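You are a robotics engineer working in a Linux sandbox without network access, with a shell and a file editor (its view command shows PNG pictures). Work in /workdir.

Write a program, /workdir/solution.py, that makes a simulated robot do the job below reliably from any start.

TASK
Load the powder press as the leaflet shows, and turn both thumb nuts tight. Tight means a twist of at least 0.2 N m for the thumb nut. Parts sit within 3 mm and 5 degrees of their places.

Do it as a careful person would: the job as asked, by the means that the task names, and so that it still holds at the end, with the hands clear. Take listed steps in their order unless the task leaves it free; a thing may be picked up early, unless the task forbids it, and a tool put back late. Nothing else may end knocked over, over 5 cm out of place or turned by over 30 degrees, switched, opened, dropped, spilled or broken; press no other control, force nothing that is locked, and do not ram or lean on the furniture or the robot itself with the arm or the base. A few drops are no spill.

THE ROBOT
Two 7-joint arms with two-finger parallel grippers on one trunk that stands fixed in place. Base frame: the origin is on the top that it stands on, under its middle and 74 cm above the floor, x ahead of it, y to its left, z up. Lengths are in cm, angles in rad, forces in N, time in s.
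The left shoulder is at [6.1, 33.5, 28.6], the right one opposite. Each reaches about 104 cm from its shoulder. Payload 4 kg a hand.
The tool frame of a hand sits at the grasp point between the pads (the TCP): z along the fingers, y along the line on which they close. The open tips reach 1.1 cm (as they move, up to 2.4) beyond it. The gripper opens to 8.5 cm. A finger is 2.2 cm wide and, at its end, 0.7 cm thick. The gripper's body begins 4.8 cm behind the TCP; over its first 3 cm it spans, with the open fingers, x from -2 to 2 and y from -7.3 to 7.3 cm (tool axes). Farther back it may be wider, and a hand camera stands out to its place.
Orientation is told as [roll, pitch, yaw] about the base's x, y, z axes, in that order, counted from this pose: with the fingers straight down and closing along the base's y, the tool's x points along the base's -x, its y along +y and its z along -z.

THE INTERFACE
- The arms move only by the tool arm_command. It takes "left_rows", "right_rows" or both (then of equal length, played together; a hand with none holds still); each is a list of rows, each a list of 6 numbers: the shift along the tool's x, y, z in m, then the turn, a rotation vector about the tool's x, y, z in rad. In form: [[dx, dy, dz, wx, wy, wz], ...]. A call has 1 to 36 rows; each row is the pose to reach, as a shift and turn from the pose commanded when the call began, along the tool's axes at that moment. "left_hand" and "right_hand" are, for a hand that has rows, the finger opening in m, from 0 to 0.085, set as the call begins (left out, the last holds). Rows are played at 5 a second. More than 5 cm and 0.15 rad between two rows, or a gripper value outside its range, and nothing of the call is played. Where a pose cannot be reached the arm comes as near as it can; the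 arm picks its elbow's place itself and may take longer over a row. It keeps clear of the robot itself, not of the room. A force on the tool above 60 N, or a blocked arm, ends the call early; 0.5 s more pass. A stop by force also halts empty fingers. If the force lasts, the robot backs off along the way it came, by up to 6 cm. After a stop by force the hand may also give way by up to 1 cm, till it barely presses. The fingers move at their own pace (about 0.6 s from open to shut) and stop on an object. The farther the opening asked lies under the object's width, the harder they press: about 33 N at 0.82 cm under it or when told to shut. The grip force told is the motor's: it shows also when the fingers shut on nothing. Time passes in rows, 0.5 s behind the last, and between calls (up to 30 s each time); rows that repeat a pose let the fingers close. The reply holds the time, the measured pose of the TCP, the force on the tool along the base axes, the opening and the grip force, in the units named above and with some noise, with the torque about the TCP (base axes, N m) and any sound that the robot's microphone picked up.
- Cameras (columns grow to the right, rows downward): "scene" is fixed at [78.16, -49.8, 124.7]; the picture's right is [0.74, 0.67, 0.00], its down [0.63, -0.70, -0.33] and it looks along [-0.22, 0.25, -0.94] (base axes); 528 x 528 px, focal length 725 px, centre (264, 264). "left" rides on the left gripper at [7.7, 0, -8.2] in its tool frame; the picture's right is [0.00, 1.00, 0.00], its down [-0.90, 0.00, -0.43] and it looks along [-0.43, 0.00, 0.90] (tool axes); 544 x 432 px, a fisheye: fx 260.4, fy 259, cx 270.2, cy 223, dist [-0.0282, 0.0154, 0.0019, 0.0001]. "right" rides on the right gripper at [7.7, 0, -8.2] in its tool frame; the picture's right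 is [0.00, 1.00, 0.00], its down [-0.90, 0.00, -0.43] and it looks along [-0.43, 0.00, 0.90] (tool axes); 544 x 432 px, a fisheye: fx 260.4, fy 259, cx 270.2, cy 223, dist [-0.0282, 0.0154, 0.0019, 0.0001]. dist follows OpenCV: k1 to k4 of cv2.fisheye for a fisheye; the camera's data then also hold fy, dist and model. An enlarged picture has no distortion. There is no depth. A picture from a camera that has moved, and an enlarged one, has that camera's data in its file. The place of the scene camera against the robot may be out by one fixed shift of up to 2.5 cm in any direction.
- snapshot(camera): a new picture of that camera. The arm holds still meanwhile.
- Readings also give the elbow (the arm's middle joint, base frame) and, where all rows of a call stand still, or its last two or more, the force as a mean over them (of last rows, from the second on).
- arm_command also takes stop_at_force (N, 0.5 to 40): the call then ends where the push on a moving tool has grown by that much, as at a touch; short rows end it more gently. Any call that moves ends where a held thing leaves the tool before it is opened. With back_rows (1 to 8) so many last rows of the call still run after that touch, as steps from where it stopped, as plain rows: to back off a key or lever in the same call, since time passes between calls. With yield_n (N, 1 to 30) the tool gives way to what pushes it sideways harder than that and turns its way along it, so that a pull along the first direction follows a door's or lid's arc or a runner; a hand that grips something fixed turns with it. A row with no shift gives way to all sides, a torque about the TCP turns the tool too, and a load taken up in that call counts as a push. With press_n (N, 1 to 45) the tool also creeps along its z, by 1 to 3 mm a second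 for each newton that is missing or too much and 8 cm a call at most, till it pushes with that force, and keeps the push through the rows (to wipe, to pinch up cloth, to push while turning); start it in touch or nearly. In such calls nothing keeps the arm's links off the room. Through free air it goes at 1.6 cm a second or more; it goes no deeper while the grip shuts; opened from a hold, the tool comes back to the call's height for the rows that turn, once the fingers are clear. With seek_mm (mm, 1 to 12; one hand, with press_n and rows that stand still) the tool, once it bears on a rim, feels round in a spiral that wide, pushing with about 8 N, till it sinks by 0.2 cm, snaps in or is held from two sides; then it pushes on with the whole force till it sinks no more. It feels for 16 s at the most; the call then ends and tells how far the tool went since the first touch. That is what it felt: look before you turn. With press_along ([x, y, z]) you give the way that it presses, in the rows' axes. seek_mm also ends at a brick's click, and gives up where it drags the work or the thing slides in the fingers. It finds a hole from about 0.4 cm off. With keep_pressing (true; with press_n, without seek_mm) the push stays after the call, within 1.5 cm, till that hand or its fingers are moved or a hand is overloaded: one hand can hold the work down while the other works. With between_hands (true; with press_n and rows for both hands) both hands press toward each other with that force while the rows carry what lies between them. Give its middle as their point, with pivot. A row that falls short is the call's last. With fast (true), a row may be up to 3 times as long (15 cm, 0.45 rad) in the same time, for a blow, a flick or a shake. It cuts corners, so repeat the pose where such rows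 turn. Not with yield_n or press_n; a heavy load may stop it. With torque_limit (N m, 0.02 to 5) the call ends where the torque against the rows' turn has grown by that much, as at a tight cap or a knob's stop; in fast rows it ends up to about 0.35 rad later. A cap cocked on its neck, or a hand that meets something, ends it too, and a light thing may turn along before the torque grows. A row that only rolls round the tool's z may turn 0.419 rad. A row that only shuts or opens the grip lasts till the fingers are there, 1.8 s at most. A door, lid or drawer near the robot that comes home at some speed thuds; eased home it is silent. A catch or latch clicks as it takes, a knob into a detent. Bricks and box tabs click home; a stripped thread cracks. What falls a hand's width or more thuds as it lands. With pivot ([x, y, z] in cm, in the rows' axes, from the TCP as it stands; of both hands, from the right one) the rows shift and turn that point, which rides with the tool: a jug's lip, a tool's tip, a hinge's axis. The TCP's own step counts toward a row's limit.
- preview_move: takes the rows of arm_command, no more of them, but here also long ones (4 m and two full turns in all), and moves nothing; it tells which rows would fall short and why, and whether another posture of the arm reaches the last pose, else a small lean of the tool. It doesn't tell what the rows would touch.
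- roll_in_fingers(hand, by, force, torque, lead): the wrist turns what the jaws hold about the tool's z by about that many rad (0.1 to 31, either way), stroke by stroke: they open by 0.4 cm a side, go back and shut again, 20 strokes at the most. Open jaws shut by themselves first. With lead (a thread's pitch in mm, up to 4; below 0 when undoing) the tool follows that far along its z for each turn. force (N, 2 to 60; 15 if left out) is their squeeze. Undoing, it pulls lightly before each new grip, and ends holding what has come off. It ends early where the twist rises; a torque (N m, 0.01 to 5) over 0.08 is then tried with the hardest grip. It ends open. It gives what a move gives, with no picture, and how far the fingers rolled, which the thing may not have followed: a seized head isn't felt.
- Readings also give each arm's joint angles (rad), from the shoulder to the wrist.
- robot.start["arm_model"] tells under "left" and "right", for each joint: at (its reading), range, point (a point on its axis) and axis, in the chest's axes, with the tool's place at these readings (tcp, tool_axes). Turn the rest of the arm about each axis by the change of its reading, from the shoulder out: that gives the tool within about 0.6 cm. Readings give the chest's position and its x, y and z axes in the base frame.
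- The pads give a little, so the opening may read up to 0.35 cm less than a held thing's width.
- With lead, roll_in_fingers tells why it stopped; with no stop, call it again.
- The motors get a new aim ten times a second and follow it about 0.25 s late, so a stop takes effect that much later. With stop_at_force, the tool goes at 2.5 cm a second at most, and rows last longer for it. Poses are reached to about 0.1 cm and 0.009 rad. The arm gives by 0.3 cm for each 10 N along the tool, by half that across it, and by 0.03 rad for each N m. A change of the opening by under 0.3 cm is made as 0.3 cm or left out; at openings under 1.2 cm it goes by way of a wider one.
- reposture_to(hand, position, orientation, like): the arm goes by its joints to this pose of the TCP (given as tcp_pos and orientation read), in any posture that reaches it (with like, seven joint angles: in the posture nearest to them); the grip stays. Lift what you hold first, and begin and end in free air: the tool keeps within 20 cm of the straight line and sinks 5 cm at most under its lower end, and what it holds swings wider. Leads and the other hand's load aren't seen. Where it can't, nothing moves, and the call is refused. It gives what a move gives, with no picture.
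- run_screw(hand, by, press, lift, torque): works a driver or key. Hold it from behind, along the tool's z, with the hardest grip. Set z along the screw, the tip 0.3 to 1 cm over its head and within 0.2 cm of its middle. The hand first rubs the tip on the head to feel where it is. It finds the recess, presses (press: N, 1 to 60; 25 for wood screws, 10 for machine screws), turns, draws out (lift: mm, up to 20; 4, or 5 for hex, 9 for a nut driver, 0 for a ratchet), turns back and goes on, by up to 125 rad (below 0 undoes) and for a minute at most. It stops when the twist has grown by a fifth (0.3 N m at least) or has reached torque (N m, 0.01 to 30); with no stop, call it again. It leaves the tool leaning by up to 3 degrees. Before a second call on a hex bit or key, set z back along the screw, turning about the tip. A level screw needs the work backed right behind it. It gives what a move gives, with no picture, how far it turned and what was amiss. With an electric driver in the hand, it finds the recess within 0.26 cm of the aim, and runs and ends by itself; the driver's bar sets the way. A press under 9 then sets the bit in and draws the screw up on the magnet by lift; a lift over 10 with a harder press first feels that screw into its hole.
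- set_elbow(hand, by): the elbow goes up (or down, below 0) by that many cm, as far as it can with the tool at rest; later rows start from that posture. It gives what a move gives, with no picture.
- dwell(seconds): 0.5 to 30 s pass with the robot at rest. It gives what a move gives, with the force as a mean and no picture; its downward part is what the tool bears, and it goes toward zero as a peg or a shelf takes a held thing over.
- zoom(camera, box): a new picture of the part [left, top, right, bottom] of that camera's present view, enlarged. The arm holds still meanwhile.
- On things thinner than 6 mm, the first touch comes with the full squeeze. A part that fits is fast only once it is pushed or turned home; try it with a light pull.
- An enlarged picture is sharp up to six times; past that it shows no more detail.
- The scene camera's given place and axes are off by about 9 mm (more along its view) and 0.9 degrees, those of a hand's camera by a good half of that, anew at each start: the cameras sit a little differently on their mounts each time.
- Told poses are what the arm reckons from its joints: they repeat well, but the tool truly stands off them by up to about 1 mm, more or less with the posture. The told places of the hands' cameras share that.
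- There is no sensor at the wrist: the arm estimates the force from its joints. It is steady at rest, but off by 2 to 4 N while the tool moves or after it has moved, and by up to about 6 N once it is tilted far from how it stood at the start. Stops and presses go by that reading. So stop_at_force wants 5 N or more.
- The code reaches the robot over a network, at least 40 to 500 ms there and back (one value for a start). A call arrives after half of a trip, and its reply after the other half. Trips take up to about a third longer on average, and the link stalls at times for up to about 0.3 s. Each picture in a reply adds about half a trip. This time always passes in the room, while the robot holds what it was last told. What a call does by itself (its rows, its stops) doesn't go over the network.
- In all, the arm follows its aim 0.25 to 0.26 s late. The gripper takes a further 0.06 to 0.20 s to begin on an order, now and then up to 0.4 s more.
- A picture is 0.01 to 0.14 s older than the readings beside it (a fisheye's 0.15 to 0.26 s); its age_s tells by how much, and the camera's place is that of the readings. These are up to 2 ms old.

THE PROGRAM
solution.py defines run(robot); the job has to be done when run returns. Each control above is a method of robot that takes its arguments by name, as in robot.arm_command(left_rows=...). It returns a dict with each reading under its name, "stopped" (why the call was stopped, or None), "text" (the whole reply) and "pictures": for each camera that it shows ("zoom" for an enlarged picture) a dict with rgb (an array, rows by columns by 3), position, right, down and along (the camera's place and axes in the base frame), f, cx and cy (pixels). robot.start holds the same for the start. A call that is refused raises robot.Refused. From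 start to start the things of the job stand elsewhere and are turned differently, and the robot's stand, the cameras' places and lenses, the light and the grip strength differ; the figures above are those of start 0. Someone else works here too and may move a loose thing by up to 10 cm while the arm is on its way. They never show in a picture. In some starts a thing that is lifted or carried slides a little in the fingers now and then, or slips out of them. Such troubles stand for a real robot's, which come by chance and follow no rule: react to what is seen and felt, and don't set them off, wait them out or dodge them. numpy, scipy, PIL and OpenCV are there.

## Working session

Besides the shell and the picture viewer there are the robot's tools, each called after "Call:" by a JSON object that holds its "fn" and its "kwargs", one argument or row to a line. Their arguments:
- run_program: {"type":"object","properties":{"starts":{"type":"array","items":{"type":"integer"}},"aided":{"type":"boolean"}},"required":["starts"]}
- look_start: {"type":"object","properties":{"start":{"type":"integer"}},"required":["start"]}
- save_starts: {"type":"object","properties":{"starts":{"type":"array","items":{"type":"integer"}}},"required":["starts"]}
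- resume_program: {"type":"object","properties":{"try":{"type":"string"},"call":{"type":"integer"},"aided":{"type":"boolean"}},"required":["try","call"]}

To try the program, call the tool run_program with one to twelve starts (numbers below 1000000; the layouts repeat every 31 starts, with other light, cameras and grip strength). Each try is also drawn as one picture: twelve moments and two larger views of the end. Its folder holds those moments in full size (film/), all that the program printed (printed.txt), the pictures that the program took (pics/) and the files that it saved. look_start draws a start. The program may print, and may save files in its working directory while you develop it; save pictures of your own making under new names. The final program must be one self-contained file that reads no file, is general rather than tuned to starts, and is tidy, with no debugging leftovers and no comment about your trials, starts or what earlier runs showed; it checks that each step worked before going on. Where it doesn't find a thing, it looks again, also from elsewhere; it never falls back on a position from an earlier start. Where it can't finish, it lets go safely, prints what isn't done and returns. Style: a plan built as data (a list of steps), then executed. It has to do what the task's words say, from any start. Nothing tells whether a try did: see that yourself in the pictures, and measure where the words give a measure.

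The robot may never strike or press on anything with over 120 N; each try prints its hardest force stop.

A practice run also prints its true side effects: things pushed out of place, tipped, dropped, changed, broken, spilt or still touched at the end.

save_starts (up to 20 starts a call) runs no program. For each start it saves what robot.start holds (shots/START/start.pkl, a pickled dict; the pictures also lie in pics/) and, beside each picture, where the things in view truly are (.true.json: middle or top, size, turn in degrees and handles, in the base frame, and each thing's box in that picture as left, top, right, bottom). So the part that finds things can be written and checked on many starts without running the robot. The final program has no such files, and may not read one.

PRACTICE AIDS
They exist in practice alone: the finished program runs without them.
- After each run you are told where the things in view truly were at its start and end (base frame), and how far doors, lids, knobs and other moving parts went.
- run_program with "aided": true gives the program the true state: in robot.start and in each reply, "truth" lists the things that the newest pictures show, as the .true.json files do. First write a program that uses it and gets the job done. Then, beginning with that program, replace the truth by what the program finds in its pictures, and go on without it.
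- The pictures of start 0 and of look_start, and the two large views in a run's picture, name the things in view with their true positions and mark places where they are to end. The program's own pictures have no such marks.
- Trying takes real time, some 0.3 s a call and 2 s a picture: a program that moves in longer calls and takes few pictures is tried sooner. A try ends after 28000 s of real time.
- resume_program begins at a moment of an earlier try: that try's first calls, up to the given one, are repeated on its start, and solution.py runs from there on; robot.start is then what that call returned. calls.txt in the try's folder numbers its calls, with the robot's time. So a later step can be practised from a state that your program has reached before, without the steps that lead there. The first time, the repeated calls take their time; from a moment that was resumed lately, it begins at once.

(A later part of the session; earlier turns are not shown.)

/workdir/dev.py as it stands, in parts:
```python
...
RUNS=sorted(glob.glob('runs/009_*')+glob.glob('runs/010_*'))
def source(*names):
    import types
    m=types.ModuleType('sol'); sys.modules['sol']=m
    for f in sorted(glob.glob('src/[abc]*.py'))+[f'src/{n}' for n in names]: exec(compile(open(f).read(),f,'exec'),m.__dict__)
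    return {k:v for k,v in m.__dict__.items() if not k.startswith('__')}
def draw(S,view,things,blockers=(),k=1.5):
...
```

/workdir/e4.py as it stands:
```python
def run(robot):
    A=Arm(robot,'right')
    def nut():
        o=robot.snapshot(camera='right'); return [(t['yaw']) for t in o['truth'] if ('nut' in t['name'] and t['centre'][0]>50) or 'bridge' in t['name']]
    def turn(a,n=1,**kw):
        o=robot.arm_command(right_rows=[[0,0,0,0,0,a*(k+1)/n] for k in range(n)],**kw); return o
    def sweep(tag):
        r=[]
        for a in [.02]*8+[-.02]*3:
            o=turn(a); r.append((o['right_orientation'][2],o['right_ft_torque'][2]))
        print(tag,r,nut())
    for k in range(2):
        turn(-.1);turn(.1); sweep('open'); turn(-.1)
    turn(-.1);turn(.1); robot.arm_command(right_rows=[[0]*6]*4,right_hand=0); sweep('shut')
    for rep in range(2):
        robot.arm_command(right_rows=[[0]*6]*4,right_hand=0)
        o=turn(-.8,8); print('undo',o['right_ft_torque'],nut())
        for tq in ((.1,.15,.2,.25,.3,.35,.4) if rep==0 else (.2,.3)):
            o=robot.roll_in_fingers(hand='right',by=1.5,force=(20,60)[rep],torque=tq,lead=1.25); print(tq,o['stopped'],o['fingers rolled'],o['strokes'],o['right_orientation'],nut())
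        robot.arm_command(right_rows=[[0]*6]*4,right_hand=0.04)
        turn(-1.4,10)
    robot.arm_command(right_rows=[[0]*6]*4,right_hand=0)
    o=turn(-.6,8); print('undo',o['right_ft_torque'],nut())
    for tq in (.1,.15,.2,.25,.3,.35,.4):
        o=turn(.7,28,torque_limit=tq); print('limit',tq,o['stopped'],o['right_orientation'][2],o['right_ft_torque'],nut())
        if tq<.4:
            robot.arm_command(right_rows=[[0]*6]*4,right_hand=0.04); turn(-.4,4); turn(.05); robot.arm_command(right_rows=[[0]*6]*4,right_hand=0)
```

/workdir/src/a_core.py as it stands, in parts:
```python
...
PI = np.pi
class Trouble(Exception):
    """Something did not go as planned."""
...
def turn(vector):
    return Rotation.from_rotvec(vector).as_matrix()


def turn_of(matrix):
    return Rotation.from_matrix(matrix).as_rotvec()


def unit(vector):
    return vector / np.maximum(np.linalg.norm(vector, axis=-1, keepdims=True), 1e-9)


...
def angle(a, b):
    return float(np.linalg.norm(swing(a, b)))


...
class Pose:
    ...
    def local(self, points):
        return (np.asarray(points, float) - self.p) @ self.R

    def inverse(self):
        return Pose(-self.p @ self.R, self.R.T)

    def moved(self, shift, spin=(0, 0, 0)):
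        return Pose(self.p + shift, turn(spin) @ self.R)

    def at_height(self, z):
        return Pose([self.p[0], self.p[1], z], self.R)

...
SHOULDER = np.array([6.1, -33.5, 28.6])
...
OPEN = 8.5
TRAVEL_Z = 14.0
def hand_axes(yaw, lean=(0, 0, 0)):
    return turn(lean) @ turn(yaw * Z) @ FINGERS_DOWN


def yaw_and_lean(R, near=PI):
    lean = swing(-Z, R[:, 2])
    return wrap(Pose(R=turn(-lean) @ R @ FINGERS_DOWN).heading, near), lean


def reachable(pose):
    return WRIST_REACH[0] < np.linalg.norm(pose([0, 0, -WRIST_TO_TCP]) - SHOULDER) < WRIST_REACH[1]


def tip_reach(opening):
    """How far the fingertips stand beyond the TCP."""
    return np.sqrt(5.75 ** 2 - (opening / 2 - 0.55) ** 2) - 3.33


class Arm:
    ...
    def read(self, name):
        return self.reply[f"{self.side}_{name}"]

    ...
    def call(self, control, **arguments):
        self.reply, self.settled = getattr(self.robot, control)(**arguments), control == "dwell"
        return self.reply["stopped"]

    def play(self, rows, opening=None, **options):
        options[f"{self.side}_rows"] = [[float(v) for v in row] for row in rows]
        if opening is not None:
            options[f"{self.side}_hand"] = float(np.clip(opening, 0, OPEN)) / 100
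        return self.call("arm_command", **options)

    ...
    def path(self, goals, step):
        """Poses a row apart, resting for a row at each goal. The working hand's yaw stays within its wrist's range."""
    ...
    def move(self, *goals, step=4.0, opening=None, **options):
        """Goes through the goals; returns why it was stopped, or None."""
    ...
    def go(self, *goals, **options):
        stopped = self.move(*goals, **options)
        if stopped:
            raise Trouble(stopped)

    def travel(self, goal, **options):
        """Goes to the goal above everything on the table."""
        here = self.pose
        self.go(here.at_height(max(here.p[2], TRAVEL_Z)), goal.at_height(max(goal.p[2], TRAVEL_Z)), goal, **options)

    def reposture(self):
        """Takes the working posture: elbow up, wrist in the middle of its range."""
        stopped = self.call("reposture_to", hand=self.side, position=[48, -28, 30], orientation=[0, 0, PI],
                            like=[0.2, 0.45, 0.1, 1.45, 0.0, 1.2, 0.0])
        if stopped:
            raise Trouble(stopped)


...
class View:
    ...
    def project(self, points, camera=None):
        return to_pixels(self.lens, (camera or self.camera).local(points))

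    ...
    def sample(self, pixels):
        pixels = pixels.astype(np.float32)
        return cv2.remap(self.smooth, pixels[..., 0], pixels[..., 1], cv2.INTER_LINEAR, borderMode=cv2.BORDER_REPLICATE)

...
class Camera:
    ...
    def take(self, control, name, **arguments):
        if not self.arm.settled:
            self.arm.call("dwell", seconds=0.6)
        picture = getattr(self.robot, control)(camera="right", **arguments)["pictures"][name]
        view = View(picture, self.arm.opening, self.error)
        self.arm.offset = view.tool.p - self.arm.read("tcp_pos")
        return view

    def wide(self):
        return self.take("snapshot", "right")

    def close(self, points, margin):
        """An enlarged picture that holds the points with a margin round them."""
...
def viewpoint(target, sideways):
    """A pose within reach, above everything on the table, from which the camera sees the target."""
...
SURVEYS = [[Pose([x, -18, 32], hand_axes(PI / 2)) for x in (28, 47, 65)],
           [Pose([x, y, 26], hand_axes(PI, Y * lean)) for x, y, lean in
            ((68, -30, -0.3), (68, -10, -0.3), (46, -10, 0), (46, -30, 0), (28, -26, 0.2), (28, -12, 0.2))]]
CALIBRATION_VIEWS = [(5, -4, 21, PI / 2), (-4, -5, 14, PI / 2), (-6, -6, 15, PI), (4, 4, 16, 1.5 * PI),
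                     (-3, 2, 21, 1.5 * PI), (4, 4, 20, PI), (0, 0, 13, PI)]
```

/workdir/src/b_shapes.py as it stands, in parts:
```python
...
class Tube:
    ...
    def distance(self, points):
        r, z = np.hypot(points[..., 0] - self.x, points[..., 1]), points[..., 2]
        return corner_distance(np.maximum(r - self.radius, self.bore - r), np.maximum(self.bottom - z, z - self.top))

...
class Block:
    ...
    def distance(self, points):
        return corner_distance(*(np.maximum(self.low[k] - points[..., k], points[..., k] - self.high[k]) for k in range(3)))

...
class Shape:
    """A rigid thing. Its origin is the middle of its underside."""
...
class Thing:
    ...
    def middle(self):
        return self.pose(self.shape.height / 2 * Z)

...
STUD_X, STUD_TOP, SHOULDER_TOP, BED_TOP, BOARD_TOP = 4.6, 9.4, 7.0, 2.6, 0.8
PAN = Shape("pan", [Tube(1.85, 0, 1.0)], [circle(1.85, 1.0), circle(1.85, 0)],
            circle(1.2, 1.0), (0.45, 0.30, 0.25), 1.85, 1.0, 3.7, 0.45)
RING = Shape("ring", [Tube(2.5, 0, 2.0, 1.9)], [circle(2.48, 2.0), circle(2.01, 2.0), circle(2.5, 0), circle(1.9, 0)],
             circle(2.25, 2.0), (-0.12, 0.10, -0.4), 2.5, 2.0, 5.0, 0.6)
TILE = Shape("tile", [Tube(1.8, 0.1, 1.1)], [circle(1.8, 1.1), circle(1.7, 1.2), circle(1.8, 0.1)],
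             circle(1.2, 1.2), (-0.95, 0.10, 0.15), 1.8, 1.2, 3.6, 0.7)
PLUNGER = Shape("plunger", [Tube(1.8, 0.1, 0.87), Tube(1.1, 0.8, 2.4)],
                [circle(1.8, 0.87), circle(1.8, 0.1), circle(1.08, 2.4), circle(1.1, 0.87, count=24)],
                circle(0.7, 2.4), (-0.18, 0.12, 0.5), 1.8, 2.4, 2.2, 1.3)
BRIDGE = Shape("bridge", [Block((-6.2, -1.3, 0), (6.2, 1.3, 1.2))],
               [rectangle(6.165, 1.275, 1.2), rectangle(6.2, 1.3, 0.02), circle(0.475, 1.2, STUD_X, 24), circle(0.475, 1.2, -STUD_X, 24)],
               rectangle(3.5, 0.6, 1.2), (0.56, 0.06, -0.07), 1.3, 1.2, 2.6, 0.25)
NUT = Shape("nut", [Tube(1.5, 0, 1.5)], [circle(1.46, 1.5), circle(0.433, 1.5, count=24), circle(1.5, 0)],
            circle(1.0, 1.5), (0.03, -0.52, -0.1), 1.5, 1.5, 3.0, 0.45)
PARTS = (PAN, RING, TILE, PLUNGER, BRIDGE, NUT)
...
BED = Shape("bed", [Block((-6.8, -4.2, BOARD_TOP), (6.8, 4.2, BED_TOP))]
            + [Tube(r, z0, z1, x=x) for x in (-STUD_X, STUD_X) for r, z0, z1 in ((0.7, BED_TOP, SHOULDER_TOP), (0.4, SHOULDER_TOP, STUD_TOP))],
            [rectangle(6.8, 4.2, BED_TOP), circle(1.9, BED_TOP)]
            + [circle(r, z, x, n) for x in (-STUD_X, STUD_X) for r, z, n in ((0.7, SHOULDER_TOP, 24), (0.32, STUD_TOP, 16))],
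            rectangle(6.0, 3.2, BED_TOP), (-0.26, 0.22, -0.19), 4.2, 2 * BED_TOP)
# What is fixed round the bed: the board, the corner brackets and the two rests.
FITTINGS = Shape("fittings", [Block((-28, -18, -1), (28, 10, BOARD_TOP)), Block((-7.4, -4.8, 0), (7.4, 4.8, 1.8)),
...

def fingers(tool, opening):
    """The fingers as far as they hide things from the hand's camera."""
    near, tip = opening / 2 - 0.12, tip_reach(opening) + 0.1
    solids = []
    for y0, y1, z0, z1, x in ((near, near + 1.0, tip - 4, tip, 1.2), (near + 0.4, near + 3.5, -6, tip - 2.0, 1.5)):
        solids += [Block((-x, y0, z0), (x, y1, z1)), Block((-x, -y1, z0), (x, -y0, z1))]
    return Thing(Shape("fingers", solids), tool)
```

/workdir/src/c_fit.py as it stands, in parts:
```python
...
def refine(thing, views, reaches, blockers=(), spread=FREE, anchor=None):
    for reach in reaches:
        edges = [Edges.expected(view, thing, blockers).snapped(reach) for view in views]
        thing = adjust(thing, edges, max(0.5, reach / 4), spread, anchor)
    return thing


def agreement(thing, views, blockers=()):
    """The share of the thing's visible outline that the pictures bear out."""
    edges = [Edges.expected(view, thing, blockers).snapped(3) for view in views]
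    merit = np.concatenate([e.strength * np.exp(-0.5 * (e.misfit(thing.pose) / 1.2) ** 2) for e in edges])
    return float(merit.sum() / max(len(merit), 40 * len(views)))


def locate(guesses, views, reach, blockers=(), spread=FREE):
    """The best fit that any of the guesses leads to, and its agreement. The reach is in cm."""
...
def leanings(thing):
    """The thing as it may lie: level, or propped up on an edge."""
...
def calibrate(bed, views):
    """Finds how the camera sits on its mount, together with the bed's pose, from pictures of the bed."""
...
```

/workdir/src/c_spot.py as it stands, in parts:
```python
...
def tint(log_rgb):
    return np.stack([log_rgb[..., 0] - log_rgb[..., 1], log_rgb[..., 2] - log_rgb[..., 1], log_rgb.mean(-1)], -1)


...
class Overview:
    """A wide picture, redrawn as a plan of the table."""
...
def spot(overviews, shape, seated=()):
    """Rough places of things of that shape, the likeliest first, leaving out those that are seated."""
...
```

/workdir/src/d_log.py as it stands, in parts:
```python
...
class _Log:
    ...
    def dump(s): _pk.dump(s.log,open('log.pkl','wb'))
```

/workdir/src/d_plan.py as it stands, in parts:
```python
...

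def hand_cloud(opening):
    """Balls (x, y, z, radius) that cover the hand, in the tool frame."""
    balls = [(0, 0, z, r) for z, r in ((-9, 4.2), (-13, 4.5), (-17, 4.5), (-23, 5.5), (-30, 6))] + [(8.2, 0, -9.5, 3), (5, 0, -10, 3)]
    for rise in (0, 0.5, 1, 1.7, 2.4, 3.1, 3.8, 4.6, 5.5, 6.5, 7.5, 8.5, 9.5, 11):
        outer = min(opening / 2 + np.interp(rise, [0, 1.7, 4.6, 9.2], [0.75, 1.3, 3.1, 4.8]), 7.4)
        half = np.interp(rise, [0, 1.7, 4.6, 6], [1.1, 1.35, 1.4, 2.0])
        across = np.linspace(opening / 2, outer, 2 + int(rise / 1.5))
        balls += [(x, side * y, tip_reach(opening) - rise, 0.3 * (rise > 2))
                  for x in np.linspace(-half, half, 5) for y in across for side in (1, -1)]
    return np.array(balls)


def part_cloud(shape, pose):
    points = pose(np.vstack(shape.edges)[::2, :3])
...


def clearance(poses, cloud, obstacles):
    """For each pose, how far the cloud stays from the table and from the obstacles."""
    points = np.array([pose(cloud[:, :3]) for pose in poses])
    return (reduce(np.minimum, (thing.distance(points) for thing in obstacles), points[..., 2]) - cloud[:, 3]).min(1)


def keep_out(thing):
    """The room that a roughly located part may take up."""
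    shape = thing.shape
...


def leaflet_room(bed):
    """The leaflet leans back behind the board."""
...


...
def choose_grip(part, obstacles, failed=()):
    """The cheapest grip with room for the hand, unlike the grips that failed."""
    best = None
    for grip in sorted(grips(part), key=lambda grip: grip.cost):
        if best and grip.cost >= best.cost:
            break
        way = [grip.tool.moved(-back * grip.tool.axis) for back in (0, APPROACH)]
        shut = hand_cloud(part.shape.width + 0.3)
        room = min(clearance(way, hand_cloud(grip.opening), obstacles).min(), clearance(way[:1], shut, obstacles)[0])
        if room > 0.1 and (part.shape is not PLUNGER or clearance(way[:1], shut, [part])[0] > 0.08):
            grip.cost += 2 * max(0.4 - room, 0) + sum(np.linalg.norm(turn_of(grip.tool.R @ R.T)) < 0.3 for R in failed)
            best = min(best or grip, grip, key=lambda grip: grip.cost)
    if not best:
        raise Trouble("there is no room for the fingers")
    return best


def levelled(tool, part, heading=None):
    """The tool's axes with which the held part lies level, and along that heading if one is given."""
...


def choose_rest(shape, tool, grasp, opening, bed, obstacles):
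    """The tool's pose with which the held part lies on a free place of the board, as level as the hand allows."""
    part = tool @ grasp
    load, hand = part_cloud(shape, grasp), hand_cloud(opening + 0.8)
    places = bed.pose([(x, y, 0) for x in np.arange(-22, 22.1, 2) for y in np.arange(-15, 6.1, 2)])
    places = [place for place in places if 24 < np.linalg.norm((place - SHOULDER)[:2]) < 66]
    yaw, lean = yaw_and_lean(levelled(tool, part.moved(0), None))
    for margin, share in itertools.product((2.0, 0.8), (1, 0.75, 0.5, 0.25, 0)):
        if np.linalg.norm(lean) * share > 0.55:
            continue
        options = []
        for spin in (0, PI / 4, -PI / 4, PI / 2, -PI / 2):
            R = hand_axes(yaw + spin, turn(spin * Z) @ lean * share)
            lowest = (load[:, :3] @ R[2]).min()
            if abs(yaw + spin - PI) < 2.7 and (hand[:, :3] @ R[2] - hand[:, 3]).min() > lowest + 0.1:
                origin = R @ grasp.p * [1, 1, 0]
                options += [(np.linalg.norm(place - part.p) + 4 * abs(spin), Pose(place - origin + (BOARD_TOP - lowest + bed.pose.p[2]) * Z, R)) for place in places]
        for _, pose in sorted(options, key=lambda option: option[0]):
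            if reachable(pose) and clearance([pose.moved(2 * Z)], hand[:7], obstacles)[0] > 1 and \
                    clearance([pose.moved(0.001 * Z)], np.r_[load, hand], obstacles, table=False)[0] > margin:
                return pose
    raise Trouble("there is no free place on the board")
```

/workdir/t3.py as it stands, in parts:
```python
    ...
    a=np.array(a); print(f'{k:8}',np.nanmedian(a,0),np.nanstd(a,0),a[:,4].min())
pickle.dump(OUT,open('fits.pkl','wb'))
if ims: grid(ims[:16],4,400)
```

```bash
cd /workdir; python3 - <<'E'
s=open('src/b_shapes.py').read()
a=s.index("# What is fixed round the bed"); b=s.index("def fingers(")
s=s[:a]+'''# The corner brackets and the two rests; the table and the work board. Both share the bed's origin.
FITTINGS = Shape("fittings", [Block((-7.4, -4.8, 0), (7.4, 4.8, 1.8)),
                              Block((-3.55, -13.1, 0), (-2.85, -9.9, 1.8)), Block((2.85, -13.1, 0), (3.55, -9.9, 1.8))])
GROUND = Shape("ground", [Block((-99, -99, -9), (99, 99, 0)), Block((-28, -18, -1), (28, 10, BOARD_TOP))])


'''+s[b:]
open('src/b_shapes.py','w').write(s)
s=open('src/d_plan.py').read()
s=s.replace('''    """For each pose, how far the cloud stays from the table and from the obstacles."""
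    points = np.array([pose(cloud[:, :3]) for pose in poses])
    return (reduce(np.minimum, (thing.distance(points) for thing in obstacles), points[..., 2]) - cloud[:, 3]).min(1)
''','''    """How far the cloud stays from the obstacles at all these poses."""
    points = np.array([pose(cloud[:, :3]) for pose in poses])
    return min((thing.distance(points) - cloud[:, 3]).min() for thing in obstacles)
''')
s=s.replace("clearance(way, hand_cloud(grip.opening), obstacles).min(), clearance(way[:1], shut, obstacles)[0])","clearance(way, hand_cloud(grip.opening), obstacles), clearance(way[:1], shut, obstacles))")
s=s.replace("clearance(way[:1], shut, [part])[0] > 0.08","clearance(way[:1], shut, [part]) > 0.08")
s=s.replace("def hand_cloud(opening):","APPROACH = 4.0\n\n\ndef hand_cloud(opening):")
a=s.index("def choose_rest(")
s=s[:a]+'''def choose_rest(shape, tool, grasp, opening, bed, obstacles):
    """The tool's pose with which the held part lies on a free place of the board, as level as the hand allows."""
    part = tool @ grasp
    load, hand = part_cloud(shape, grasp), hand_cloud(opening + 0.8)
    places = bed.pose([(x, y, BOARD_TOP) for x in np.arange(-24, 24.1, 2) for y in np.arange(-15, 6.1, 2)])
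    places = [place for place in places if 24 < np.linalg.norm((place - SHOULDER)[:2]) < 66]
    yaw, lean = yaw_and_lean(levelled(tool, part))
    for margin, share in itertools.product((2.0, 0.7), (1, 0.75, 0.5, 0.25, 0)):
        options = []
        for spin in np.array([0, 1, -1, 2, -2, 3, -3, 4, -4]) * PI / 4:
            R = hand_axes(yaw + spin, turn(spin * Z) @ lean * share)
            lowest = (load[:, :3] @ R[2]).min()
            if np.linalg.norm(lean) * share < 0.55 and abs(yaw + spin - PI) < 2.7 and (hand[:, :3] @ R[2] - hand[:, 3]).min() > lowest + 0.1:
                offset = np.r_[(R @ grasp.p)[:2], lowest]
                options += [(np.linalg.norm(place - part.p) + 4 * abs(spin), Pose(place - offset, R)) for place in places]
        for _, pose in sorted(options, key=lambda option: option[0]):
            if reachable(pose.moved(6 * Z)) and reachable(pose) and all(clearance([pose], cloud, obstacles) > room for cloud, room in ((load, margin), (hand, 0.6))) \\
                    and (shape is not BRIDGE or abs(bed.pose.local((pose @ grasp)([-6 * X, 6 * X])) - [0, -4, 0])[:, :2].max(0).tolist() < [27, 13]):
                return pose
    raise Trouble("there is no free place on the board")
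'''
s=s.replace('''            if reachable(pose.moved(6 * Z)) and reachable(pose) and all(clearance([pose], cloud, obstacles) > room for cloud, room in ((load, margin), (hand, 0.6))) \\
                    and (shape is not BRIDGE or abs(bed.pose.local((pose @ grasp)([-6 * X, 6 * X])) - [0, -4, 0])[:, :2].max(0).tolist() < [27, 13]):
                return pose
''','''            on_board = (np.abs(bed.pose.local(pose(load[:, :3]))[:, :2] + [0, 4]) < [27.5, 13.5]).all()
            if (on_board and reachable(pose) and reachable(pose.moved(6 * Z))
                    and clearance([pose], load, obstacles) > margin and clearance([pose], hand, obstacles) > 0.6):
                return pose
''')
open('src/d_plan.py','w').write(s)
E
cat > src/e_job.py <<'E'


# ---------------------------------------------------------------- the job

ATTEMPTS = 7
HOVER = 0.4
TOUCH = 6.0


@dataclass(eq=False)
class Seat:
    """Where a part belongs, in the bed's frame."""
    shape: Shape
    z: float  # of its underside once it is seated
    rim: float  # the height at which it enters its seat
    x: float = 0.0
    guide: Shape = None  # the seated part that centres it
    ledge: float = 0.0  # the height at which the fingertips would land
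    yaw: float = PI - 0.5  # of the hand, so that no stud hides the seat


class Job:
    def __init__(self, robot):
        self.robot = robot
        self.arm = Arm(robot, "right")
        self.camera = Camera(robot, self.arm)
        self.bed = None
        self.seated = {}  # seat -> the part's pose in the bed's frame
        self.loose = []  # the room that the loose parts take up
        self.board_tint = np.zeros(3)
        self.held = self.grasp = None  # the shape in the hand, and its pose in the tool frame

    # ------------------------------------------------------------ what is known

    def press(self):
        return [self.bed] + [Thing(seat.shape, self.bed.pose @ pose) for seat, pose in self.seated.items()]

    def obstacles(self):
        return self.press() + self.loose + [Thing(FITTINGS, self.bed.pose), leaflet_room(self.bed)]

    def surroundings(self):
        return self.obstacles() + [Thing(GROUND, self.bed.pose)]

    def place(self, seat):
        """The pose that the part is to take."""
        guides = [pose.p * [1, 1, 0] for other, pose in self.seated.items() if other.shape is seat.guide]
        return self.bed.pose @ Pose(sum(guides) + np.array([seat.x, 0, seat.z]))

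    def sits(self, part, seat):
        offset = self.bed.pose.local(part.pose.p) - [seat.x, 0, seat.z]
        highest = 1.0 if seat.shape is NUT else 0.2
        return (np.linalg.norm(offset[:2]) < 0.28 and -0.25 < offset[2] < highest
                and angle(part.pose.axis, Z) < (0.2 if seat.shape is NUT else 0.075))

    # ------------------------------------------------------------ looking

    def survey(self, poses):
        overviews = []
        for pose in poses:
            self.arm.travel(pose, opening=OPEN)
            overviews.append(Overview(self.camera.wide()))
        self.board_tint = np.median([overview.board for overview in overviews], axis=0)
        return overviews

    def coloured(self, thing, views):
        face = thing.pose(thing.shape.face[None, :, :3])
        tints = [np.median(tint(view.sample(view.project(face)))[0], axis=0) - self.board_tint for view in views]
        leeway = 0.13 + 0.5 * np.hypot(*thing.shape.colour[:2])
        return any(np.linalg.norm((t - thing.shape.colour)[:2]) < leeway for t in tints)

    def measure(self, guess):
        """Looks at a place from two sides; returns the thing if it is there."""
        target, views = guess.middle, []
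        shift = min(0, self.bed.pose.p[1] + 8 - target[1])
        for sideways in sorted((shift - 5, shift + 5), key=lambda y: abs(target[1] + y - self.arm.pose.p[1])):
            self.arm.travel(viewpoint(target, sideways), opening=OPEN)
            views.append(self.camera.close(guess.span, 4.2))
        thing, quality = locate(leanings(guess), views, 2.5, self.press())
        note("measure", guess.shape.name, thing.pose.p, angle(thing.pose.axis, Z), quality, self.coloured(thing, views))
        if quality > 0.45 and thing.middle[2] > 0.2 and self.coloured(thing, views):
            return thing
        return None

    def find(self, shape):
        """Finds a loose part, looking again from elsewhere if need be."""
        for poses in SURVEYS:
            overviews = self.survey(poses)
            spots = {kind: spot(overviews, kind, self.press()) for kind in PARTS}
            loose = [thing for kind in PARTS for _, thing in
                     spots[kind][:1 + (kind is NUT) - sum(seat.shape is kind for seat in self.seated)]]
            for _, guess in spots[shape][:3]:
                part = self.measure(guess)
                if part and all(np.linalg.norm(part.middle - other.middle) > 1 for other in self.press() if other.shape is shape):
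                    self.loose = [keep_out(thing) for thing in loose if np.linalg.norm((thing.middle - part.middle)[:2]) > 2.2]
                    return part
        raise Trouble("it is nowhere to be seen")

    def follow_bed(self, blockers):
        """Measures the bed anew from where the hand is, so that errors of the arm's posture drop out."""
        view = self.camera.close(self.bed.span, 1.8)
        blockers = self.press()[1:] + blockers
        bed = refine(self.bed, [view], (8, 5, 3, 2, 2), blockers, np.array([1, 1, 0.004, 1e-4, 1e-4, 0.01]))
        quality = agreement(bed, [view], blockers)
        note("bed", bed.pose.p - self.bed.pose.p, bed.pose.heading, quality)
        if quality > 0.45:
            self.bed = bed

    def feel(self):
        """Measures how the part lies in the hand, and returns it."""
        if self.arm.opening < self.held.width - 0.6:
            raise Trouble("it slipped out of the fingers")
        guess = Thing(self.held, self.arm.pose @ self.grasp)
        view = self.camera.close(guess.span, self.held.radius + 1.3)
        ray = unit(guess.middle - view.camera.p)
        guesses = [Thing(self.held, guess.pose.moved(ray * depth, view.tool.R[:, 1] * pitch))
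                   for depth in (0, 0.5, -0.5) for pitch in (0, 0.2, -0.2)]
        part, quality = locate(guesses, [view], 1.0, self.press())
        before, self.grasp = self.grasp, view.tool.inverse() @ part.pose
        note("feel", self.held.name, self.grasp.p, self.grasp.axis, self.grasp.p - before.p, quality, self.arm.opening)
        if quality < 0.4:
            self.grasp = before
            raise Trouble("it cannot be made out in the hand")
        return part

    # ------------------------------------------------------------ handling

    def pick(self, part, failed):
        shape, arm = part.shape, self.arm
        grip = choose_grip(part, self.surroundings(), failed)
        failed.append(grip.tool.R)
        note("grip", shape.name, grip.tool.p, yaw_and_lean(grip.tool.R), grip.opening, grip.cost)
        arm.travel(grip.tool.moved(-APPROACH * grip.tool.axis), opening=grip.opening, stop_near=15)
        view = self.camera.close(part.span, shape.radius + 1.3)
        seen = refine(part, [view], (10, 6, 4, 3), self.press(), np.array([1, 1, 0.003, 1e-4, 1e-4, 0.1]), part.pose)
        quality = agreement(seen, [view], self.press())
        note("last look", seen.pose.p - part.pose.p, quality)
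        if quality < 0.4 or np.linalg.norm(seen.middle - part.middle) > 0.3:
            raise Trouble("it is no longer where it was")
        arm.go(grip.tool.moved(seen.middle - part.middle), step=0.45, stop_at_force=8)
        arm.grip(0)
        self.held, self.grasp = shape, arm.pose.inverse() @ seen.pose
        self.grasp.p[1] -= self.grasp(shape.height / 2 * Z)[1]
        self.feel()
        arm.go(arm.pose.moved(2.2 * Z), step=1.0)
        failed.pop()
        self.feel()

    def held_squarely(self):
        limit = 0.12 if self.held is NUT else 0.1
        return angle(self.grasp.axis, -Z) < limit and (self.held is BRIDGE or abs(self.grasp.p[0]) < 0.5)

    def carry(self, goal):
        """Carries the held part to the goal, no higher than it has to."""
        here, obstacles = self.arm.pose, self.surroundings()
        cloud = np.r_[hand_cloud(self.arm.opening), part_cloud(self.held, self.grasp)]
        gates = [[]] + [[self.bed.pose([x, y, 0])] for y in (-8, 7) for x in (0, -8, 8)]
        for z in np.arange(max(here.p[2], goal.p[2] + 0.3), TRAVEL_Z + 4, 0.7):
            for gate in gates:
                goals = [here.at_height(z), *[Pose(point, goal.R).at_height(z) for point in gate], goal.at_height(z)]
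                level = [pose for pose in self.arm.path(goals, 1.0) if abs(pose.p[2] - z) < 1e-6]
                if all(map(reachable, level)) and clearance(level, cloud, obstacles) > 0.6:
                    note("carry", z, gate)
                    self.arm.go(*goals, step=2.0)
                    return self.arm.go(goal, step=1.0)
        raise Trouble("there is no clear way")

    def lower(self, z):
        """Lowers the held part till it touches, or its underside is at that height. Returns the height reached."""
        tool = self.arm.pose
        stopped = self.arm.move(tool.moved((z - (tool @ self.grasp).p[2]) * Z), step=0.15, stop_at_force=TOUCH)
        note("lower", z, (self.arm.pose @ self.grasp).p, stopped, self.arm.read("contact_force"))
        if self.arm.opening < self.held.width - 0.6:
            raise Trouble("it slipped out of the fingers")
        return (self.arm.pose @ self.grasp).p[2]

    def let_go(self):
        self.arm.grip(self.arm.opening + 0.8)
        self.held = None
        self.arm.go(self.arm.pose.moved(-APPROACH * self.arm.pose.axis), step=1.0)

    def set_down(self):
        """Sets the held part down on a free place, and returns it as it should lie there."""
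        rest = choose_rest(self.held, self.arm.pose, self.grasp, self.arm.opening, self.bed, self.obstacles())
        note("rest", rest.p, yaw_and_lean(rest.R))
        self.carry(rest.moved(1.0 * Z))
        self.lower((rest @ self.grasp).p[2] - 0.6)
        self.let_go()

    def aim(self, seat, tool):
        """The tool's pose, turned little from the one given, with which the held part hovers over its seat."""
        place = self.place(seat)
        R = levelled(tool, tool @ self.grasp, place.heading if self.held is BRIDGE else None)
        return Pose(place.at_height(seat.rim + HOVER).p - R @ self.grasp.p, R)

    def line_up(self, seat):
        for _ in range(4):
            self.follow_bed([self.feel()])
            tool = self.arm.pose
            goal = self.aim(seat, tool)
            off = np.abs(Thing(self.held, goal @ self.grasp).span - Thing(self.held, tool @ self.grasp).span)[:, :2].max()
            note("line up", goal.p - tool.p, off)
            if not self.held_squarely():
                raise Trouble("it has turned in the fingers")
            self.arm.go(goal, step=0.5)
            if off < 0.15:
                return
        raise Trouble("it does not line up with its seat")

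    def insert(self, seat):
        self.carry(self.aim(seat, Pose(R=hand_axes(seat.yaw))))
        for attempt in range(3):
            self.line_up(seat)
            tips = tip_reach(self.arm.opening) - self.grasp.p[2]
            depth = max(seat.z + (NUT_RUN if self.held is NUT else 0), seat.ledge + tips)
            enough = depth + min(0.25, (seat.rim - depth) / 2)
            height = self.lower(depth - 0.3)
            if height > enough and attempt:
                self.arm.play([np.zeros(6)] * 4, press_n=8, seek_mm=3)
                note("seek", self.arm.reply["stopped"], (self.arm.pose @ self.grasp).p)
                height = (self.arm.pose @ self.grasp).p[2]
            if height < enough:
                return
            self.arm.go(self.arm.pose.moved((seat.rim + HOVER - height) * Z), step=0.5)
        raise Trouble("it does not go into its seat")

    def inspect(self, seat):
        """Looks at the seat from where the hand is; returns the part if it is there."""
        guess = Thing(seat.shape, self.place(seat).moved(NUT_RUN * Z * (seat.shape is NUT)))
        self.follow_bed([guess])
        view = self.camera.close(guess.span, seat.shape.radius + 1.3)
        part, quality = locate([Thing(seat.shape, guess.pose.moved(z * Z)) for z in (0, 0.3, -0.3)], [view], 0.8, self.press())
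        note("inspect", seat.shape.name, self.bed.pose.local(part.pose.p), part.pose.axis, quality, self.coloured(part, [view]))
        return part if quality > 0.45 and self.coloured(part, [view]) else None

    def recover(self):
        """Empties the hand safely."""
        if self.held and self.arm.opening > self.held.width - 0.6:
            try:
                self.arm.move(self.arm.pose.moved(Z), step=0.5)
                self.set_down()
            except Trouble:
                self.arm.move(self.arm.pose.at_height(2.5), step=0.4, stop_at_force=TOUCH)
                self.arm.grip(self.arm.opening + 0.8)
        self.held = None
        if self.arm.pose.p[2] < TRAVEL_Z:
            self.arm.move(self.arm.pose.moved(-APPROACH * self.arm.pose.axis), step=1.0)

    # ------------------------------------------------------------ the steps

    def make_room(self):
        left = Arm(self.robot, "left")
        left.go(left.pose.at_height(41), Pose([52, 18, 42], left.pose.R))
        self.arm.reposture()

    def find_press(self):
        for poses in SURVEYS:
            for _, guess in spot(self.survey(poses), BED)[:2]:
                views = []
                for x, y, z, yaw in CALIBRATION_VIEWS:
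                    self.arm.travel(Pose(guess.pose.p * [1, 1, 0] + [x, y, z], hand_axes(yaw)))
                    views.append(self.camera.close(np.r_[guess.span, guess.pose([[x, 0, STUD_TOP] for x in (-STUD_X, STUD_X)])], 2.4))
                bed, error = calibrate(Thing(BED, guess.pose.at_height(0)), views)
                note("calibrated", bed.pose.p, turn_of(bed.pose.R), error.p, turn_of(error.R), np.array([agreement(bed, [v]) for v in views]))
                if agreement(bed, views) > 0.55:
                    self.bed, self.camera.error = bed, error
                    return
        raise Trouble("the press is nowhere to be seen")

    def load(self, seat):
        failed, brought, reason = [], False, None
        for _ in range(ATTEMPTS):
            try:
                part = (brought and self.measure(Thing(seat.shape, self.place(seat)))) or self.find(seat.shape)
                if not self.sits(part, seat):
                    self.pick(part, failed)
                    if not self.held_squarely():
                        self.set_down()
                        continue
                    brought = True
                    self.insert(seat)
                    self.let_go()
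                    part = self.inspect(seat)
                if part and self.sits(part, seat):
                    self.seated[seat] = self.bed.pose.inverse() @ part.pose
                    return
                reason = "it does not sit in its place"
            except (Trouble, self.robot.Refused) as trouble:
                reason = trouble
                self.recover()
            note("trouble", seat.shape.name, reason)
        raise Trouble(reason)

    def twist(self, opening, steps, enough=np.inf):
        """Turns the hand on in short steps, and returns the torque that it meets at the end."""
        self.arm.grip(opening)
        readings = []
        while len(readings) < steps and (len(readings) < 5 or np.mean(readings[-5:]) < enough):
            self.arm.play([[0, 0, 0, 0, 0, 0.035]])
            readings.append(self.arm.read("ft_torque")[2])
        note("twist", opening, np.array(readings))
        return np.mean(readings[-6:])

    def tighten(self, seat):
        arm, free = self.arm, NUT.width + 1.0
        reason = None
        for _ in range(3):
            nut = self.bed.pose @ self.seated[seat]
            tool = Pose(self.place(seat).at_height(nut.p[2] + NUT.grip_level + tip_reach(NUT.width)).p, hand_axes(seat.yaw))
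            arm.go(arm.pose.at_height(max(arm.pose.p[2], TRAVEL_Z)), tool.moved(APPROACH * Z), opening=free)
            arm.go(tool, step=0.45, stop_at_force=8)
            for _ in range(4):
                stopped = arm.call("roll_in_fingers", hand="right", by=31, force=20, torque=0.3, lead=1.25)
                note("roll", stopped, arm.reply["fingers rolled"], arm.pose.p, yaw_and_lean(arm.pose.R))
                if stopped:
                    break
            arm.go(Pose(arm.pose.p, tool.R), opening=free)
            idle = self.twist(free, 8)
            arm.go(Pose(arm.pose.p, tool.R))
            twist = self.twist(0, 24, idle + 0.36) - idle
            self.let_go()
            part = self.inspect(seat)
            if not part:
                raise Trouble("the nut is not on its stud")
            self.seated[seat] = self.bed.pose.inverse() @ part.pose
            note("tight", twist, self.seated[seat].p)
            if twist > 0.22 and self.seated[seat].p[2] < seat.z + 0.2:
                return
            reason = f"the nut stands {self.seated[seat].p[2] - seat.z:.1f} cm high and bears {twist:.2f} N m"
        raise Trouble(reason)

    def withdraw(self):
        self.arm.travel(Pose(self.bed.pose([0, -12, 24]), hand_axes(PI)), opening=OPEN)


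NUT_RUN = 0.77  # how far a nut runs down from where it first rests on its stud
NEAR_NUT = Seat(NUT, z=8.2, rim=STUD_TOP, x=-STUD_X)
FAR_NUT = Seat(NUT, z=8.2, rim=STUD_TOP, x=STUD_X)

PLAN_STEPS = [
    ("make room to work", Job.make_room),
    ("find the press", Job.find_press),
    ("put the pan into the recess", Job.load, Seat(PAN, z=2.3, rim=BED_TOP, ledge=BED_TOP)),
    ("put the ring over the pan", Job.load, Seat(RING, z=BED_TOP, rim=3.3, guide=PAN)),
    ("put the tile into the ring", Job.load, Seat(TILE, z=3.3, rim=4.6, guide=RING, ledge=4.6)),
    ("put the plunger on the tile", Job.load, Seat(PLUNGER, z=4.5, rim=4.6, guide=RING)),
    ("put the bridge over the studs", Job.load, Seat(BRIDGE, z=SHOULDER_TOP, rim=STUD_TOP, yaw=PI)),
    ("put the first nut on its stud", Job.load, NEAR_NUT),
    ("turn the first nut tight", Job.tighten, NEAR_NUT),
    ("put the second nut on its stud", Job.load, FAR_NUT),
    ("turn the second nut tight", Job.tighten, FAR_NUT),
    ("take the hand clear", Job.withdraw),
]


def run(robot):
    job = Job(robot)
    for index, (title, action, *arguments) in enumerate(PLAN_STEPS):
        note("step", title)
        try:
            action(job, *arguments)
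        except (Trouble, robot.Refused) as trouble:
            job.recover()
            print(f"Could not {title}: {trouble}.")
            print("Not done: " + "; ".join(step[0] for step in PLAN_STEPS[index:]) + ".")
            return
    print("The press is loaded and both nuts are tight.")
E
git init -q . 2>/dev/null; mv src/d_log.py src/z_log.py; mv src/e_collect.py old_collect.py
cat > src/z_log.py <<'E'


import pickle as _pk, traceback as _tb
np.set_printoptions(precision=3,suppress=True,linewidth=200)
class _Log:
    def __init__(s, robot):
        s._r=robot; s.start=robot.start; s.Refused=robot.Refused; s.log=[('start',{},s._slim(robot.start))]; s.clock=0; s.n=0; s.lines=[]
    def _slim(s,o):
        o=dict(o)
        if o.get('pictures'):
            o['pictures']={c:{k:(cv2.imencode('.png',v)[1] if k=='rgb' else v) for k,v in p.items()} for c,p in o['pictures'].items()}
        return o
    def __getattr__(s,n):
        def f(**k):
            o=getattr(s._r,n)(**k); s.log.append((n,k,s._slim(o))); s.clock=o.get('clock',s.clock); s.n+=1; return o
        return f
_R=None
def note(*a):
    if _R is None: return
    _R.log.append(('note',a,None))
    t=f'{_R.n:4d} {_R.clock:6.1f} '+' '.join(f'{x:.3f}' if isinstance(x,(float,np.floating)) else str(x) for x in a)
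    _R.lines.append(t)
    if a[0] in('trouble','seek','tight'): print(t[:200])
_run=run
def run(robot):
    global _R
    _R=_Log(robot)
    try: _run(_R)
    except Exception: _tb.print_exc(); print(_tb.format_exc()[-1500:])
    finally:
        _pk.dump(_R.log,open('log.pkl','wb')); open('notes.txt','w').write('\n'.join(_R.lines)+'\n')
E
cat > build.sh <<'E'
#!/bin/sh
cd /workdir
cat src/a_core.py src/b_shapes.py src/c_fit.py src/c_spot.py src/d_plan.py src/e_job.py src/z_log.py > solution.py
python3 -m pyflakes solution.py 2>/dev/null; python3 -c "import solution"
E
chmod +x build.sh
python3 - <<'E'
s=open('/workdir/src/a_core.py').read()
s=s.replace('''    def travel(self, goal, **options):
        """Goes to the goal above everything on the table."""
        here = self.pose
        self.go(here.at_height(max(here.p[2], TRAVEL_Z)), goal.at_height(max(goal.p[2], TRAVEL_Z)), goal, **options)
''','''    def travel(self, goal, opening=None):
        """Goes to the goal by a way above everything on the table; the fingers move once they are up there."""
        here = self.pose
        if here.p[2] < TRAVEL_Z - 1.5:
            self.go(here.at_height(TRAVEL_Z))
        self.go(goal.at_height(max(goal.p[2], TRAVEL_Z - 1)), opening=opening)
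        if goal.p[2] < TRAVEL_Z - 1:
            self.go(goal, step=0.5, stop_at_force=10)
''')
open('/workdir/src/a_core.py','w').write(s)
s=open('/workdir/src/e_job.py').read()
s=s.replace(", stop_near=15","")
open('/workdir/src/e_job.py','w').write(s)
s=open('/workdir/dev.py').read()
s=s.replace("glob.glob('src/[abc]*.py'))","glob.glob('src/[a-e]*.py'))")
s=s.replace("    return {k:v for k,v in m.__dict__","    m.note=lambda *a:None\n    return {k:v for k,v in m.__dict__")
open('/workdir/dev.py','w').write(s)
E
./build.sh
cat > t5.py <<'E'
from dev import *
S_=source(); globals().update(S_)
CAL=pickle.load(open('cal.pkl','rb')); F=pickle.load(open('fits.pkl','rb')); SH={s.name:s for s in PARTS}
for r in RUNS:
    bed=Thing(BED,Pose(*CAL[r][:2])); parts=[Thing(SH[n],Pose(p,R)) for n,p,R in F[r]]
    parts.sort(key=lambda t:PARTS.index(t.shape)); out=[]
    for k,p in enumerate(parts):
        obs=[bed,Thing(FITTINGS,bed.pose),leaflet_room(bed)]+[keep_out(q) for q in parts[k+1:]]; t0=time.time()
        try:
            g=choose_grip(p,obs+[Thing(GROUND,bed.pose)]); yaw,lean=yaw_and_lean(g.tool.R); gr=g.tool.inverse()@p.pose
            if g.cost>.5:
                print(r[9:],p.shape.name,p.middle,'tilt %.2f cost %.2f yaw %.2f'%(angle(p.pose.axis,Z),g.cost,yaw),lean,'open %.2f'%g.opening,gr.p,gr.axis,'%.1fs'%(time.time()-t0))
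            if g.cost>3:
                rest=choose_rest(p.shape,g.tool,gr,g.opening-1,bed,obs); print('      rest',rest.p,yaw_and_lean(rest.R),angle((rest@gr).axis,Z),'%.1fs'%(time.time()-t0))
        except Trouble as e: print(r[9:],p.shape.name,p.middle,'FAIL',e)
E
python3 t5.py
```

```text
start20 nut [ 79.808 -20.714   1.479] tilt 0.01 cost 3.60 yaw 3.27 [ 0.026 -0.148  0.   ] open 4.20 [-0.065  0.     2.786] [ 0.144 -0.001 -0.99 ] 0.1s
      rest [ 71.194 -25.294   3.576] (np.float64(3.2728952478319124), array([ 0.019, -0.143,  0.   ])) 1.0001251566965642e-17 0.1s
start22 nut [ 74.042 -16.337   1.305] tilt 0.82 cost 4.02 yaw 3.14 [0. 0. 0.] open 4.20 [-0.33  -0.002  2.647] [ 0.734  0.005 -0.68 ] 0.0s
      rest [ 68.694 -17.274   3.971] (np.float64(3.141592653589793), array([-0.003, -0.412,  0.   ])) 0.41182352739599276 0.0s
start25 tile [ 24.364 -23.066   1.472] tilt 0.09 cost 3.28 yaw 4.19 [-0.074  0.13   0.   ] open 4.80 [ 0.056 -0.001  2.98 ] [-0.08   0.001 -0.997] 0.0s
      rest [ 28.599 -22.897   3.708] (np.float64(4.185698571601666), array([-0.07 ,  0.039,  0.   ])) 1.9836060726284622e-17 0.0s
start25 bridge [ 56.454 -26.576   2.312] tilt 0.54 cost 3.85 yaw 2.03 [-0.126  0.241  0.   ] open 4.00 [0.003 0.161 2.285] [-0.006 -0.269 -0.963] 0.1s
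      rest [ 60.503 -25.246   3.372] (np.float64(1.2465287404560277), array([-0.02 , -0.065,  0.   ])) 0.20411751508983594 0.1s
start25 nut [ 75.145 -22.086   1.723] tilt 0.09 cost 3.12 yaw 2.88 [0. 0. 0.] open 4.20 [-0.038  0.     2.789] [ 0.085 -0.001 -0.996] 0.0s
      rest [ 70.327 -21.253   3.581] (np.float64(2.879793265790644), array([-0.021, -0.083,  0.   ])) 4.373343815483541e-17 0.1s
start25 nut [ 82.575 -12.986   0.911] tilt 0.14 cost 4.11 yaw 3.53 [ 0.078 -0.29   0.   ] open 4.26 [-0.171  0.033  2.751] [ 0.38  -0.072 -0.922] 0.1s
      rest [ 69.99  -19.645   3.624] (np.float64(3.515761287613687), array([ 0.159, -0.252,  0.   ])) 0.0993049080889718 0.1s
start26 bridge [ 55.08  -23.141   2.094] tilt 0.49 cost 4.45 yaw 3.13 [0. 0. 0.] open 4.03 [-1.197  0.283  2.24 ] [-0.005 -0.472 -0.882] 0.3s
      rest [ 63.71  -27.387   3.543] (np.float64(3.132560477161501), array([ 0.123,  0.   , -0.   ])) 0.36855004734894337 0.3s
start4 tile [ 22.198 -18.683   1.384] tilt 0.47 cost 3.86 yaw 3.27 [-0.102  0.11   0.   ] open 4.82 [ 0.388 -0.011  2.863] [-0.554  0.016 -0.832] 0.0s
      rest [ 27.369 -19.203   3.727] (np.float64(3.2971208432936105), array([-0.081,  0.433,  0.   ])) 0.14695830281543174 0.0s
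start4 plunger [ 77.836 -14.035   2.092] tilt 0.01 cost 3.27 yaw 3.40 [ 0.039 -0.145  0.   ] open 3.40 [-0.2    0.004  3.678] [ 0.154 -0.003 -0.988] 0.0s
      rest [ 68.152 -13.419   4.362] (np.float64(3.403205725951276), array([ 0.043, -0.149,  0.   ])) 6.108307713295435e-17 0.0s
start4 bridge [ 46.168 -26.649   2.076] tilt 0.62 cost 5.12 yaw 4.69 [-0.007 -0.308  0.   ] open 4.01 [0.001 0.182 2.528] [-0.001 -0.303 -0.953] 0.5s
      rest [ 38.533 -25.35    3.629] (np.float64(4.687183782019196), array([ 0.002,  0.077, -0.   ])) 0.23085564514897877 0.5s
start4 nut [ 75.677 -19.939   1.648] tilt 0.05 cost 3.36 yaw 3.40 [ 0.029 -0.147  0.   ] open 4.19 [-0.091 -0.004  2.782] [ 0.203  0.008 -0.979] 0.0s
      rest [ 70.05  -19.419   3.546] (np.float64(3.402943567614521), array([ 0.045, -0.199,  0.   ])) 1.835820942137878e-16 0.1s
start9 tile [ 12.494 -15.737   0.864] tilt 0.12 cost 3.68 yaw 1.57 [-0.282  0.102  0.   ] open 4.82 [-0.196  0.013  2.953] [ 0.28  -0.018 -0.96 ] 0.0s
      rest [ 21.433 -12.694   3.588] (np.float64(1.553857578296567), array([-0.284, -0.014,  0.   ])) 1.7507377088893867e-16 0.0s
start9 nut [ 37.731 -32.825   1.155] tilt 0.84 cost 3.90 yaw 1.57 [ 0.421  0.001 -0.   ] open 4.20 [-0.184  0.001  2.752] [ 0.409 -0.001 -0.913] 0.0s
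      rest [ 37.507 -28.608   3.639] (np.float64(1.5707963267948966), array([-0.316, -0.001,  0.   ])) 0.1052581985836077 0.0s
start32 nut [ 51.596 -33.179   1.144] tilt 0.55 cost 3.73 yaw 1.57 [ 0.274  0.013 -0.   ] open 4.20 [-0.122  0.006  2.774] [ 0.27  -0.012 -0.963] 0.0s
      rest [ 58.418 -28.597   3.51 ] (np.float64(1.5707963267948966), array([-0.274, -0.013,  0.   ])) 2.2960504933892245e-17 0.1s
start32 nut [ 75.734 -16.414   1.603] tilt 0.03 cost 3.44 yaw 3.27 [ 0.036 -0.146  0.   ] open 4.20 [-0.068 -0.004  2.786] [ 0.152  0.01  -0.988] 0.1s
      rest [ 70.094 -19.257   3.573] (np.float64(3.2744670113197536), array([ 0.011, -0.152,  0.   ])) 7.868092230880433e-17 0.1s
start33 tile [ 21.269 -20.491   0.913] tilt 0.27 cost 4.21 yaw 3.40 [-0.195  0.228  0.   ] open 4.84 [ 0.355 -0.035  2.88 ] [-0.508  0.05  -0.86 ] 0.0s
      rest [ 27.39  -18.951   3.699] (np.float64(3.430685575340574), array([-0.152,  0.372,  0.   ])) 0.13386187532814608 0.1s
start33 plunger [ 82.488 -22.479   1.209] tilt 0.01 cost 3.47 yaw 3.27 [ 0.043 -0.297  0.   ] open 3.40 [-0.377  0.006  3.638] [ 0.29  -0.004 -0.957] 0.0s
      rest [ 69.982 -27.26    4.314] (np.float64(3.272392793012731), array([ 0.043, -0.291,  0.   ])) 2.1639676548452857e-16 0.0s
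start33 bridge [ 57.039 -21.935   1.396] tilt 0.02 cost 0.72 yaw 3.23 [0. 0. 0.] open 3.30 [-0.     0.006  2.621] [ 0.    -0.024 -1.   ] 0.0s
start41 tile [ 21.775 -21.769   1.204] tilt 0.40 cost 4.24 yaw 3.53 [-0.18  0.24  0.  ] open 4.87 [0.43  0.057 2.824] [-0.614 -0.082 -0.785] 0.0s
      rest [ 27.369 -18.992   3.693] (np.float64(3.5716160015241236), array([-0.147,  0.479,  0.   ])) 0.16713659847674164 0.0s
start41 bridge [ 52.466 -22.659   1.998] tilt 0.45 cost 4.46 yaw 2.98 [0. 0. 0.] open 4.03 [1.202 0.259 2.242] [-0.003 -0.432 -0.902] 0.3s
      rest [ 61.258 -25.043   3.501] (np.float64(2.9843671983853337), array([ 0.11 , -0.017,  0.   ])) 0.33515389529453704 0.3s
start42 plunger [ 79.735 -10.574   1.606] tilt 0.30 cost 4.38 yaw 3.27 [ 0.089 -0.286  0.   ] open 3.40 [-0.9    0.007  3.717] [ 0.562 -0.005 -0.827] 0.1s
      rest [ 67.72  -13.311   4.715] (np.float64(3.2869159155430765), array([ 0.068, -0.443,  0.   ])) 0.14929439062521244 0.1s
start44 plunger [ 77.799 -11.098   2.011] tilt 0.01 cost 3.29 yaw 3.40 [ 0.045 -0.143  0.   ] open 3.40 [-0.203  0.011  3.678] [ 0.156 -0.008 -0.988] 0.0s
      rest [ 68.23  -13.504   4.369] (np.float64(3.4032530781263883), array([ 0.049, -0.149,  0.   ])) 7.92136673854618e-17 0.0s
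start44 nut [ 56.373 -33.272   1.267] tilt 0.59 cost 3.66 yaw 1.57 [ 0.295 -0.009  0.   ] open 4.20 [-0.131 -0.004  2.771] [ 0.291  0.009 -0.957] 0.0s
      rest [ 58.56  -28.678   3.503] (np.float64(1.5707963267948966), array([-0.295,  0.009,  0.   ])) 6.878527277642637e-17 0.0s
start46 bridge [ 60.882 -23.312   1.974] tilt 0.52 cost 3.53 yaw 3.10 [0. 0. 0.] open 4.02 [-0.     0.3    2.225] [ 0.    -0.5   -0.866] 0.0s
      rest [ 67.487 -23.28    3.526] (np.float64(3.1037303780330214), array([ 0.131, -0.005,  0.   ])) 0.3929021819731571 0.0s
start46 nut [ 79.477 -19.454   1.634] tilt 0.02 cost 3.28 yaw 3.27 [ 0.028 -0.147  0.   ] open 4.20 [-0.059  0.003  2.787] [ 0.132 -0.007 -0.991] 0.0s
      rest [ 71.182 -25.345   3.569] (np.float64(3.2725704894269896), array([ 0.024, -0.13 ,  0.   ])) 2.7148116672560978e-17 0.1s
start47 tile [ 29.388 -24.039   1.436] tilt 0.00 cost 3.28 yaw 3.53 [-0.056  0.139  0.   ] open 4.80 [0.105 0.001 2.974] [-0.151 -0.001 -0.989] 0.0s
      rest [ 28.727 -22.996   3.655] (np.float64(3.53431474407226), array([-0.057,  0.14 ,  0.   ])) 5.739280751473502e-17 0.0s
start47 bridge [ 48.883 -23.824   2.476] tilt 0.35 cost 0.74 yaw 3.43 [-0.347 -0.009  0.   ] open 3.30 [-0.     0.     2.621] [ 0.  0. -1.] 0.0s
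start47 nut [ 77.65  -18.985   1.687] tilt 0.03 cost 3.24 yaw 3.40 [ 0.03  -0.147  0.   ] open 4.20 [-0.054  0.001  2.788] [ 0.121 -0.003 -0.993] 0.0s
      rest [ 70.142 -19.264   3.588] (np.float64(3.4025863740622375), array([ 0.034, -0.116,  0.   ])) 9.74329848817251e-18 0.0s
start50 bridge [ 51.108 -23.948   2.361] tilt 0.43 cost 0.69 yaw 3.31 [-0.431 -0.003  0.   ] open 3.80 [0.    0.    2.621] [-0. -0. -1.] 0.0s
start60 bridge [ 56.195 -23.077   1.801] tilt 0.43 cost 3.03 yaw 2.97 [-0.421  0.074  0.   ] open 3.30 [-1.2    0.     3.121] [-0. -0. -1.] 0.1s
      rest [ 63.471 -22.445   3.911] (np.float64(3.758782526691572), array([0., 0., 0.])) 2.973748775476539e-17 0.2s
start60 nut [ 77.784 -17.002   1.715] tilt 0.07 cost 3.36 yaw 3.14 [ 0.034 -0.146  0.   ] open 4.20 [-0.089 -0.008  2.782] [ 0.198  0.018 -0.98 ] 0.0s
      rest [ 70.032 -19.107   3.557] (np.float64(3.1462517637171885), array([-0.017, -0.199,  0.   ])) 9.172535381752118e-17 0.0s
start61 plunger [ 79.503 -10.299   1.617] tilt 0.34 cost 4.41 yaw 3.27 [ 0.09  -0.286  0.   ] open 3.40 [-0.944 -0.008  3.685] [ 0.59   0.005 -0.807] 0.1s
      rest [ 67.696 -13.276   4.705] (np.float64(3.2897319191376884), array([ 0.066, -0.469,  0.   ])) 0.15780959032270828 0.1s
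```

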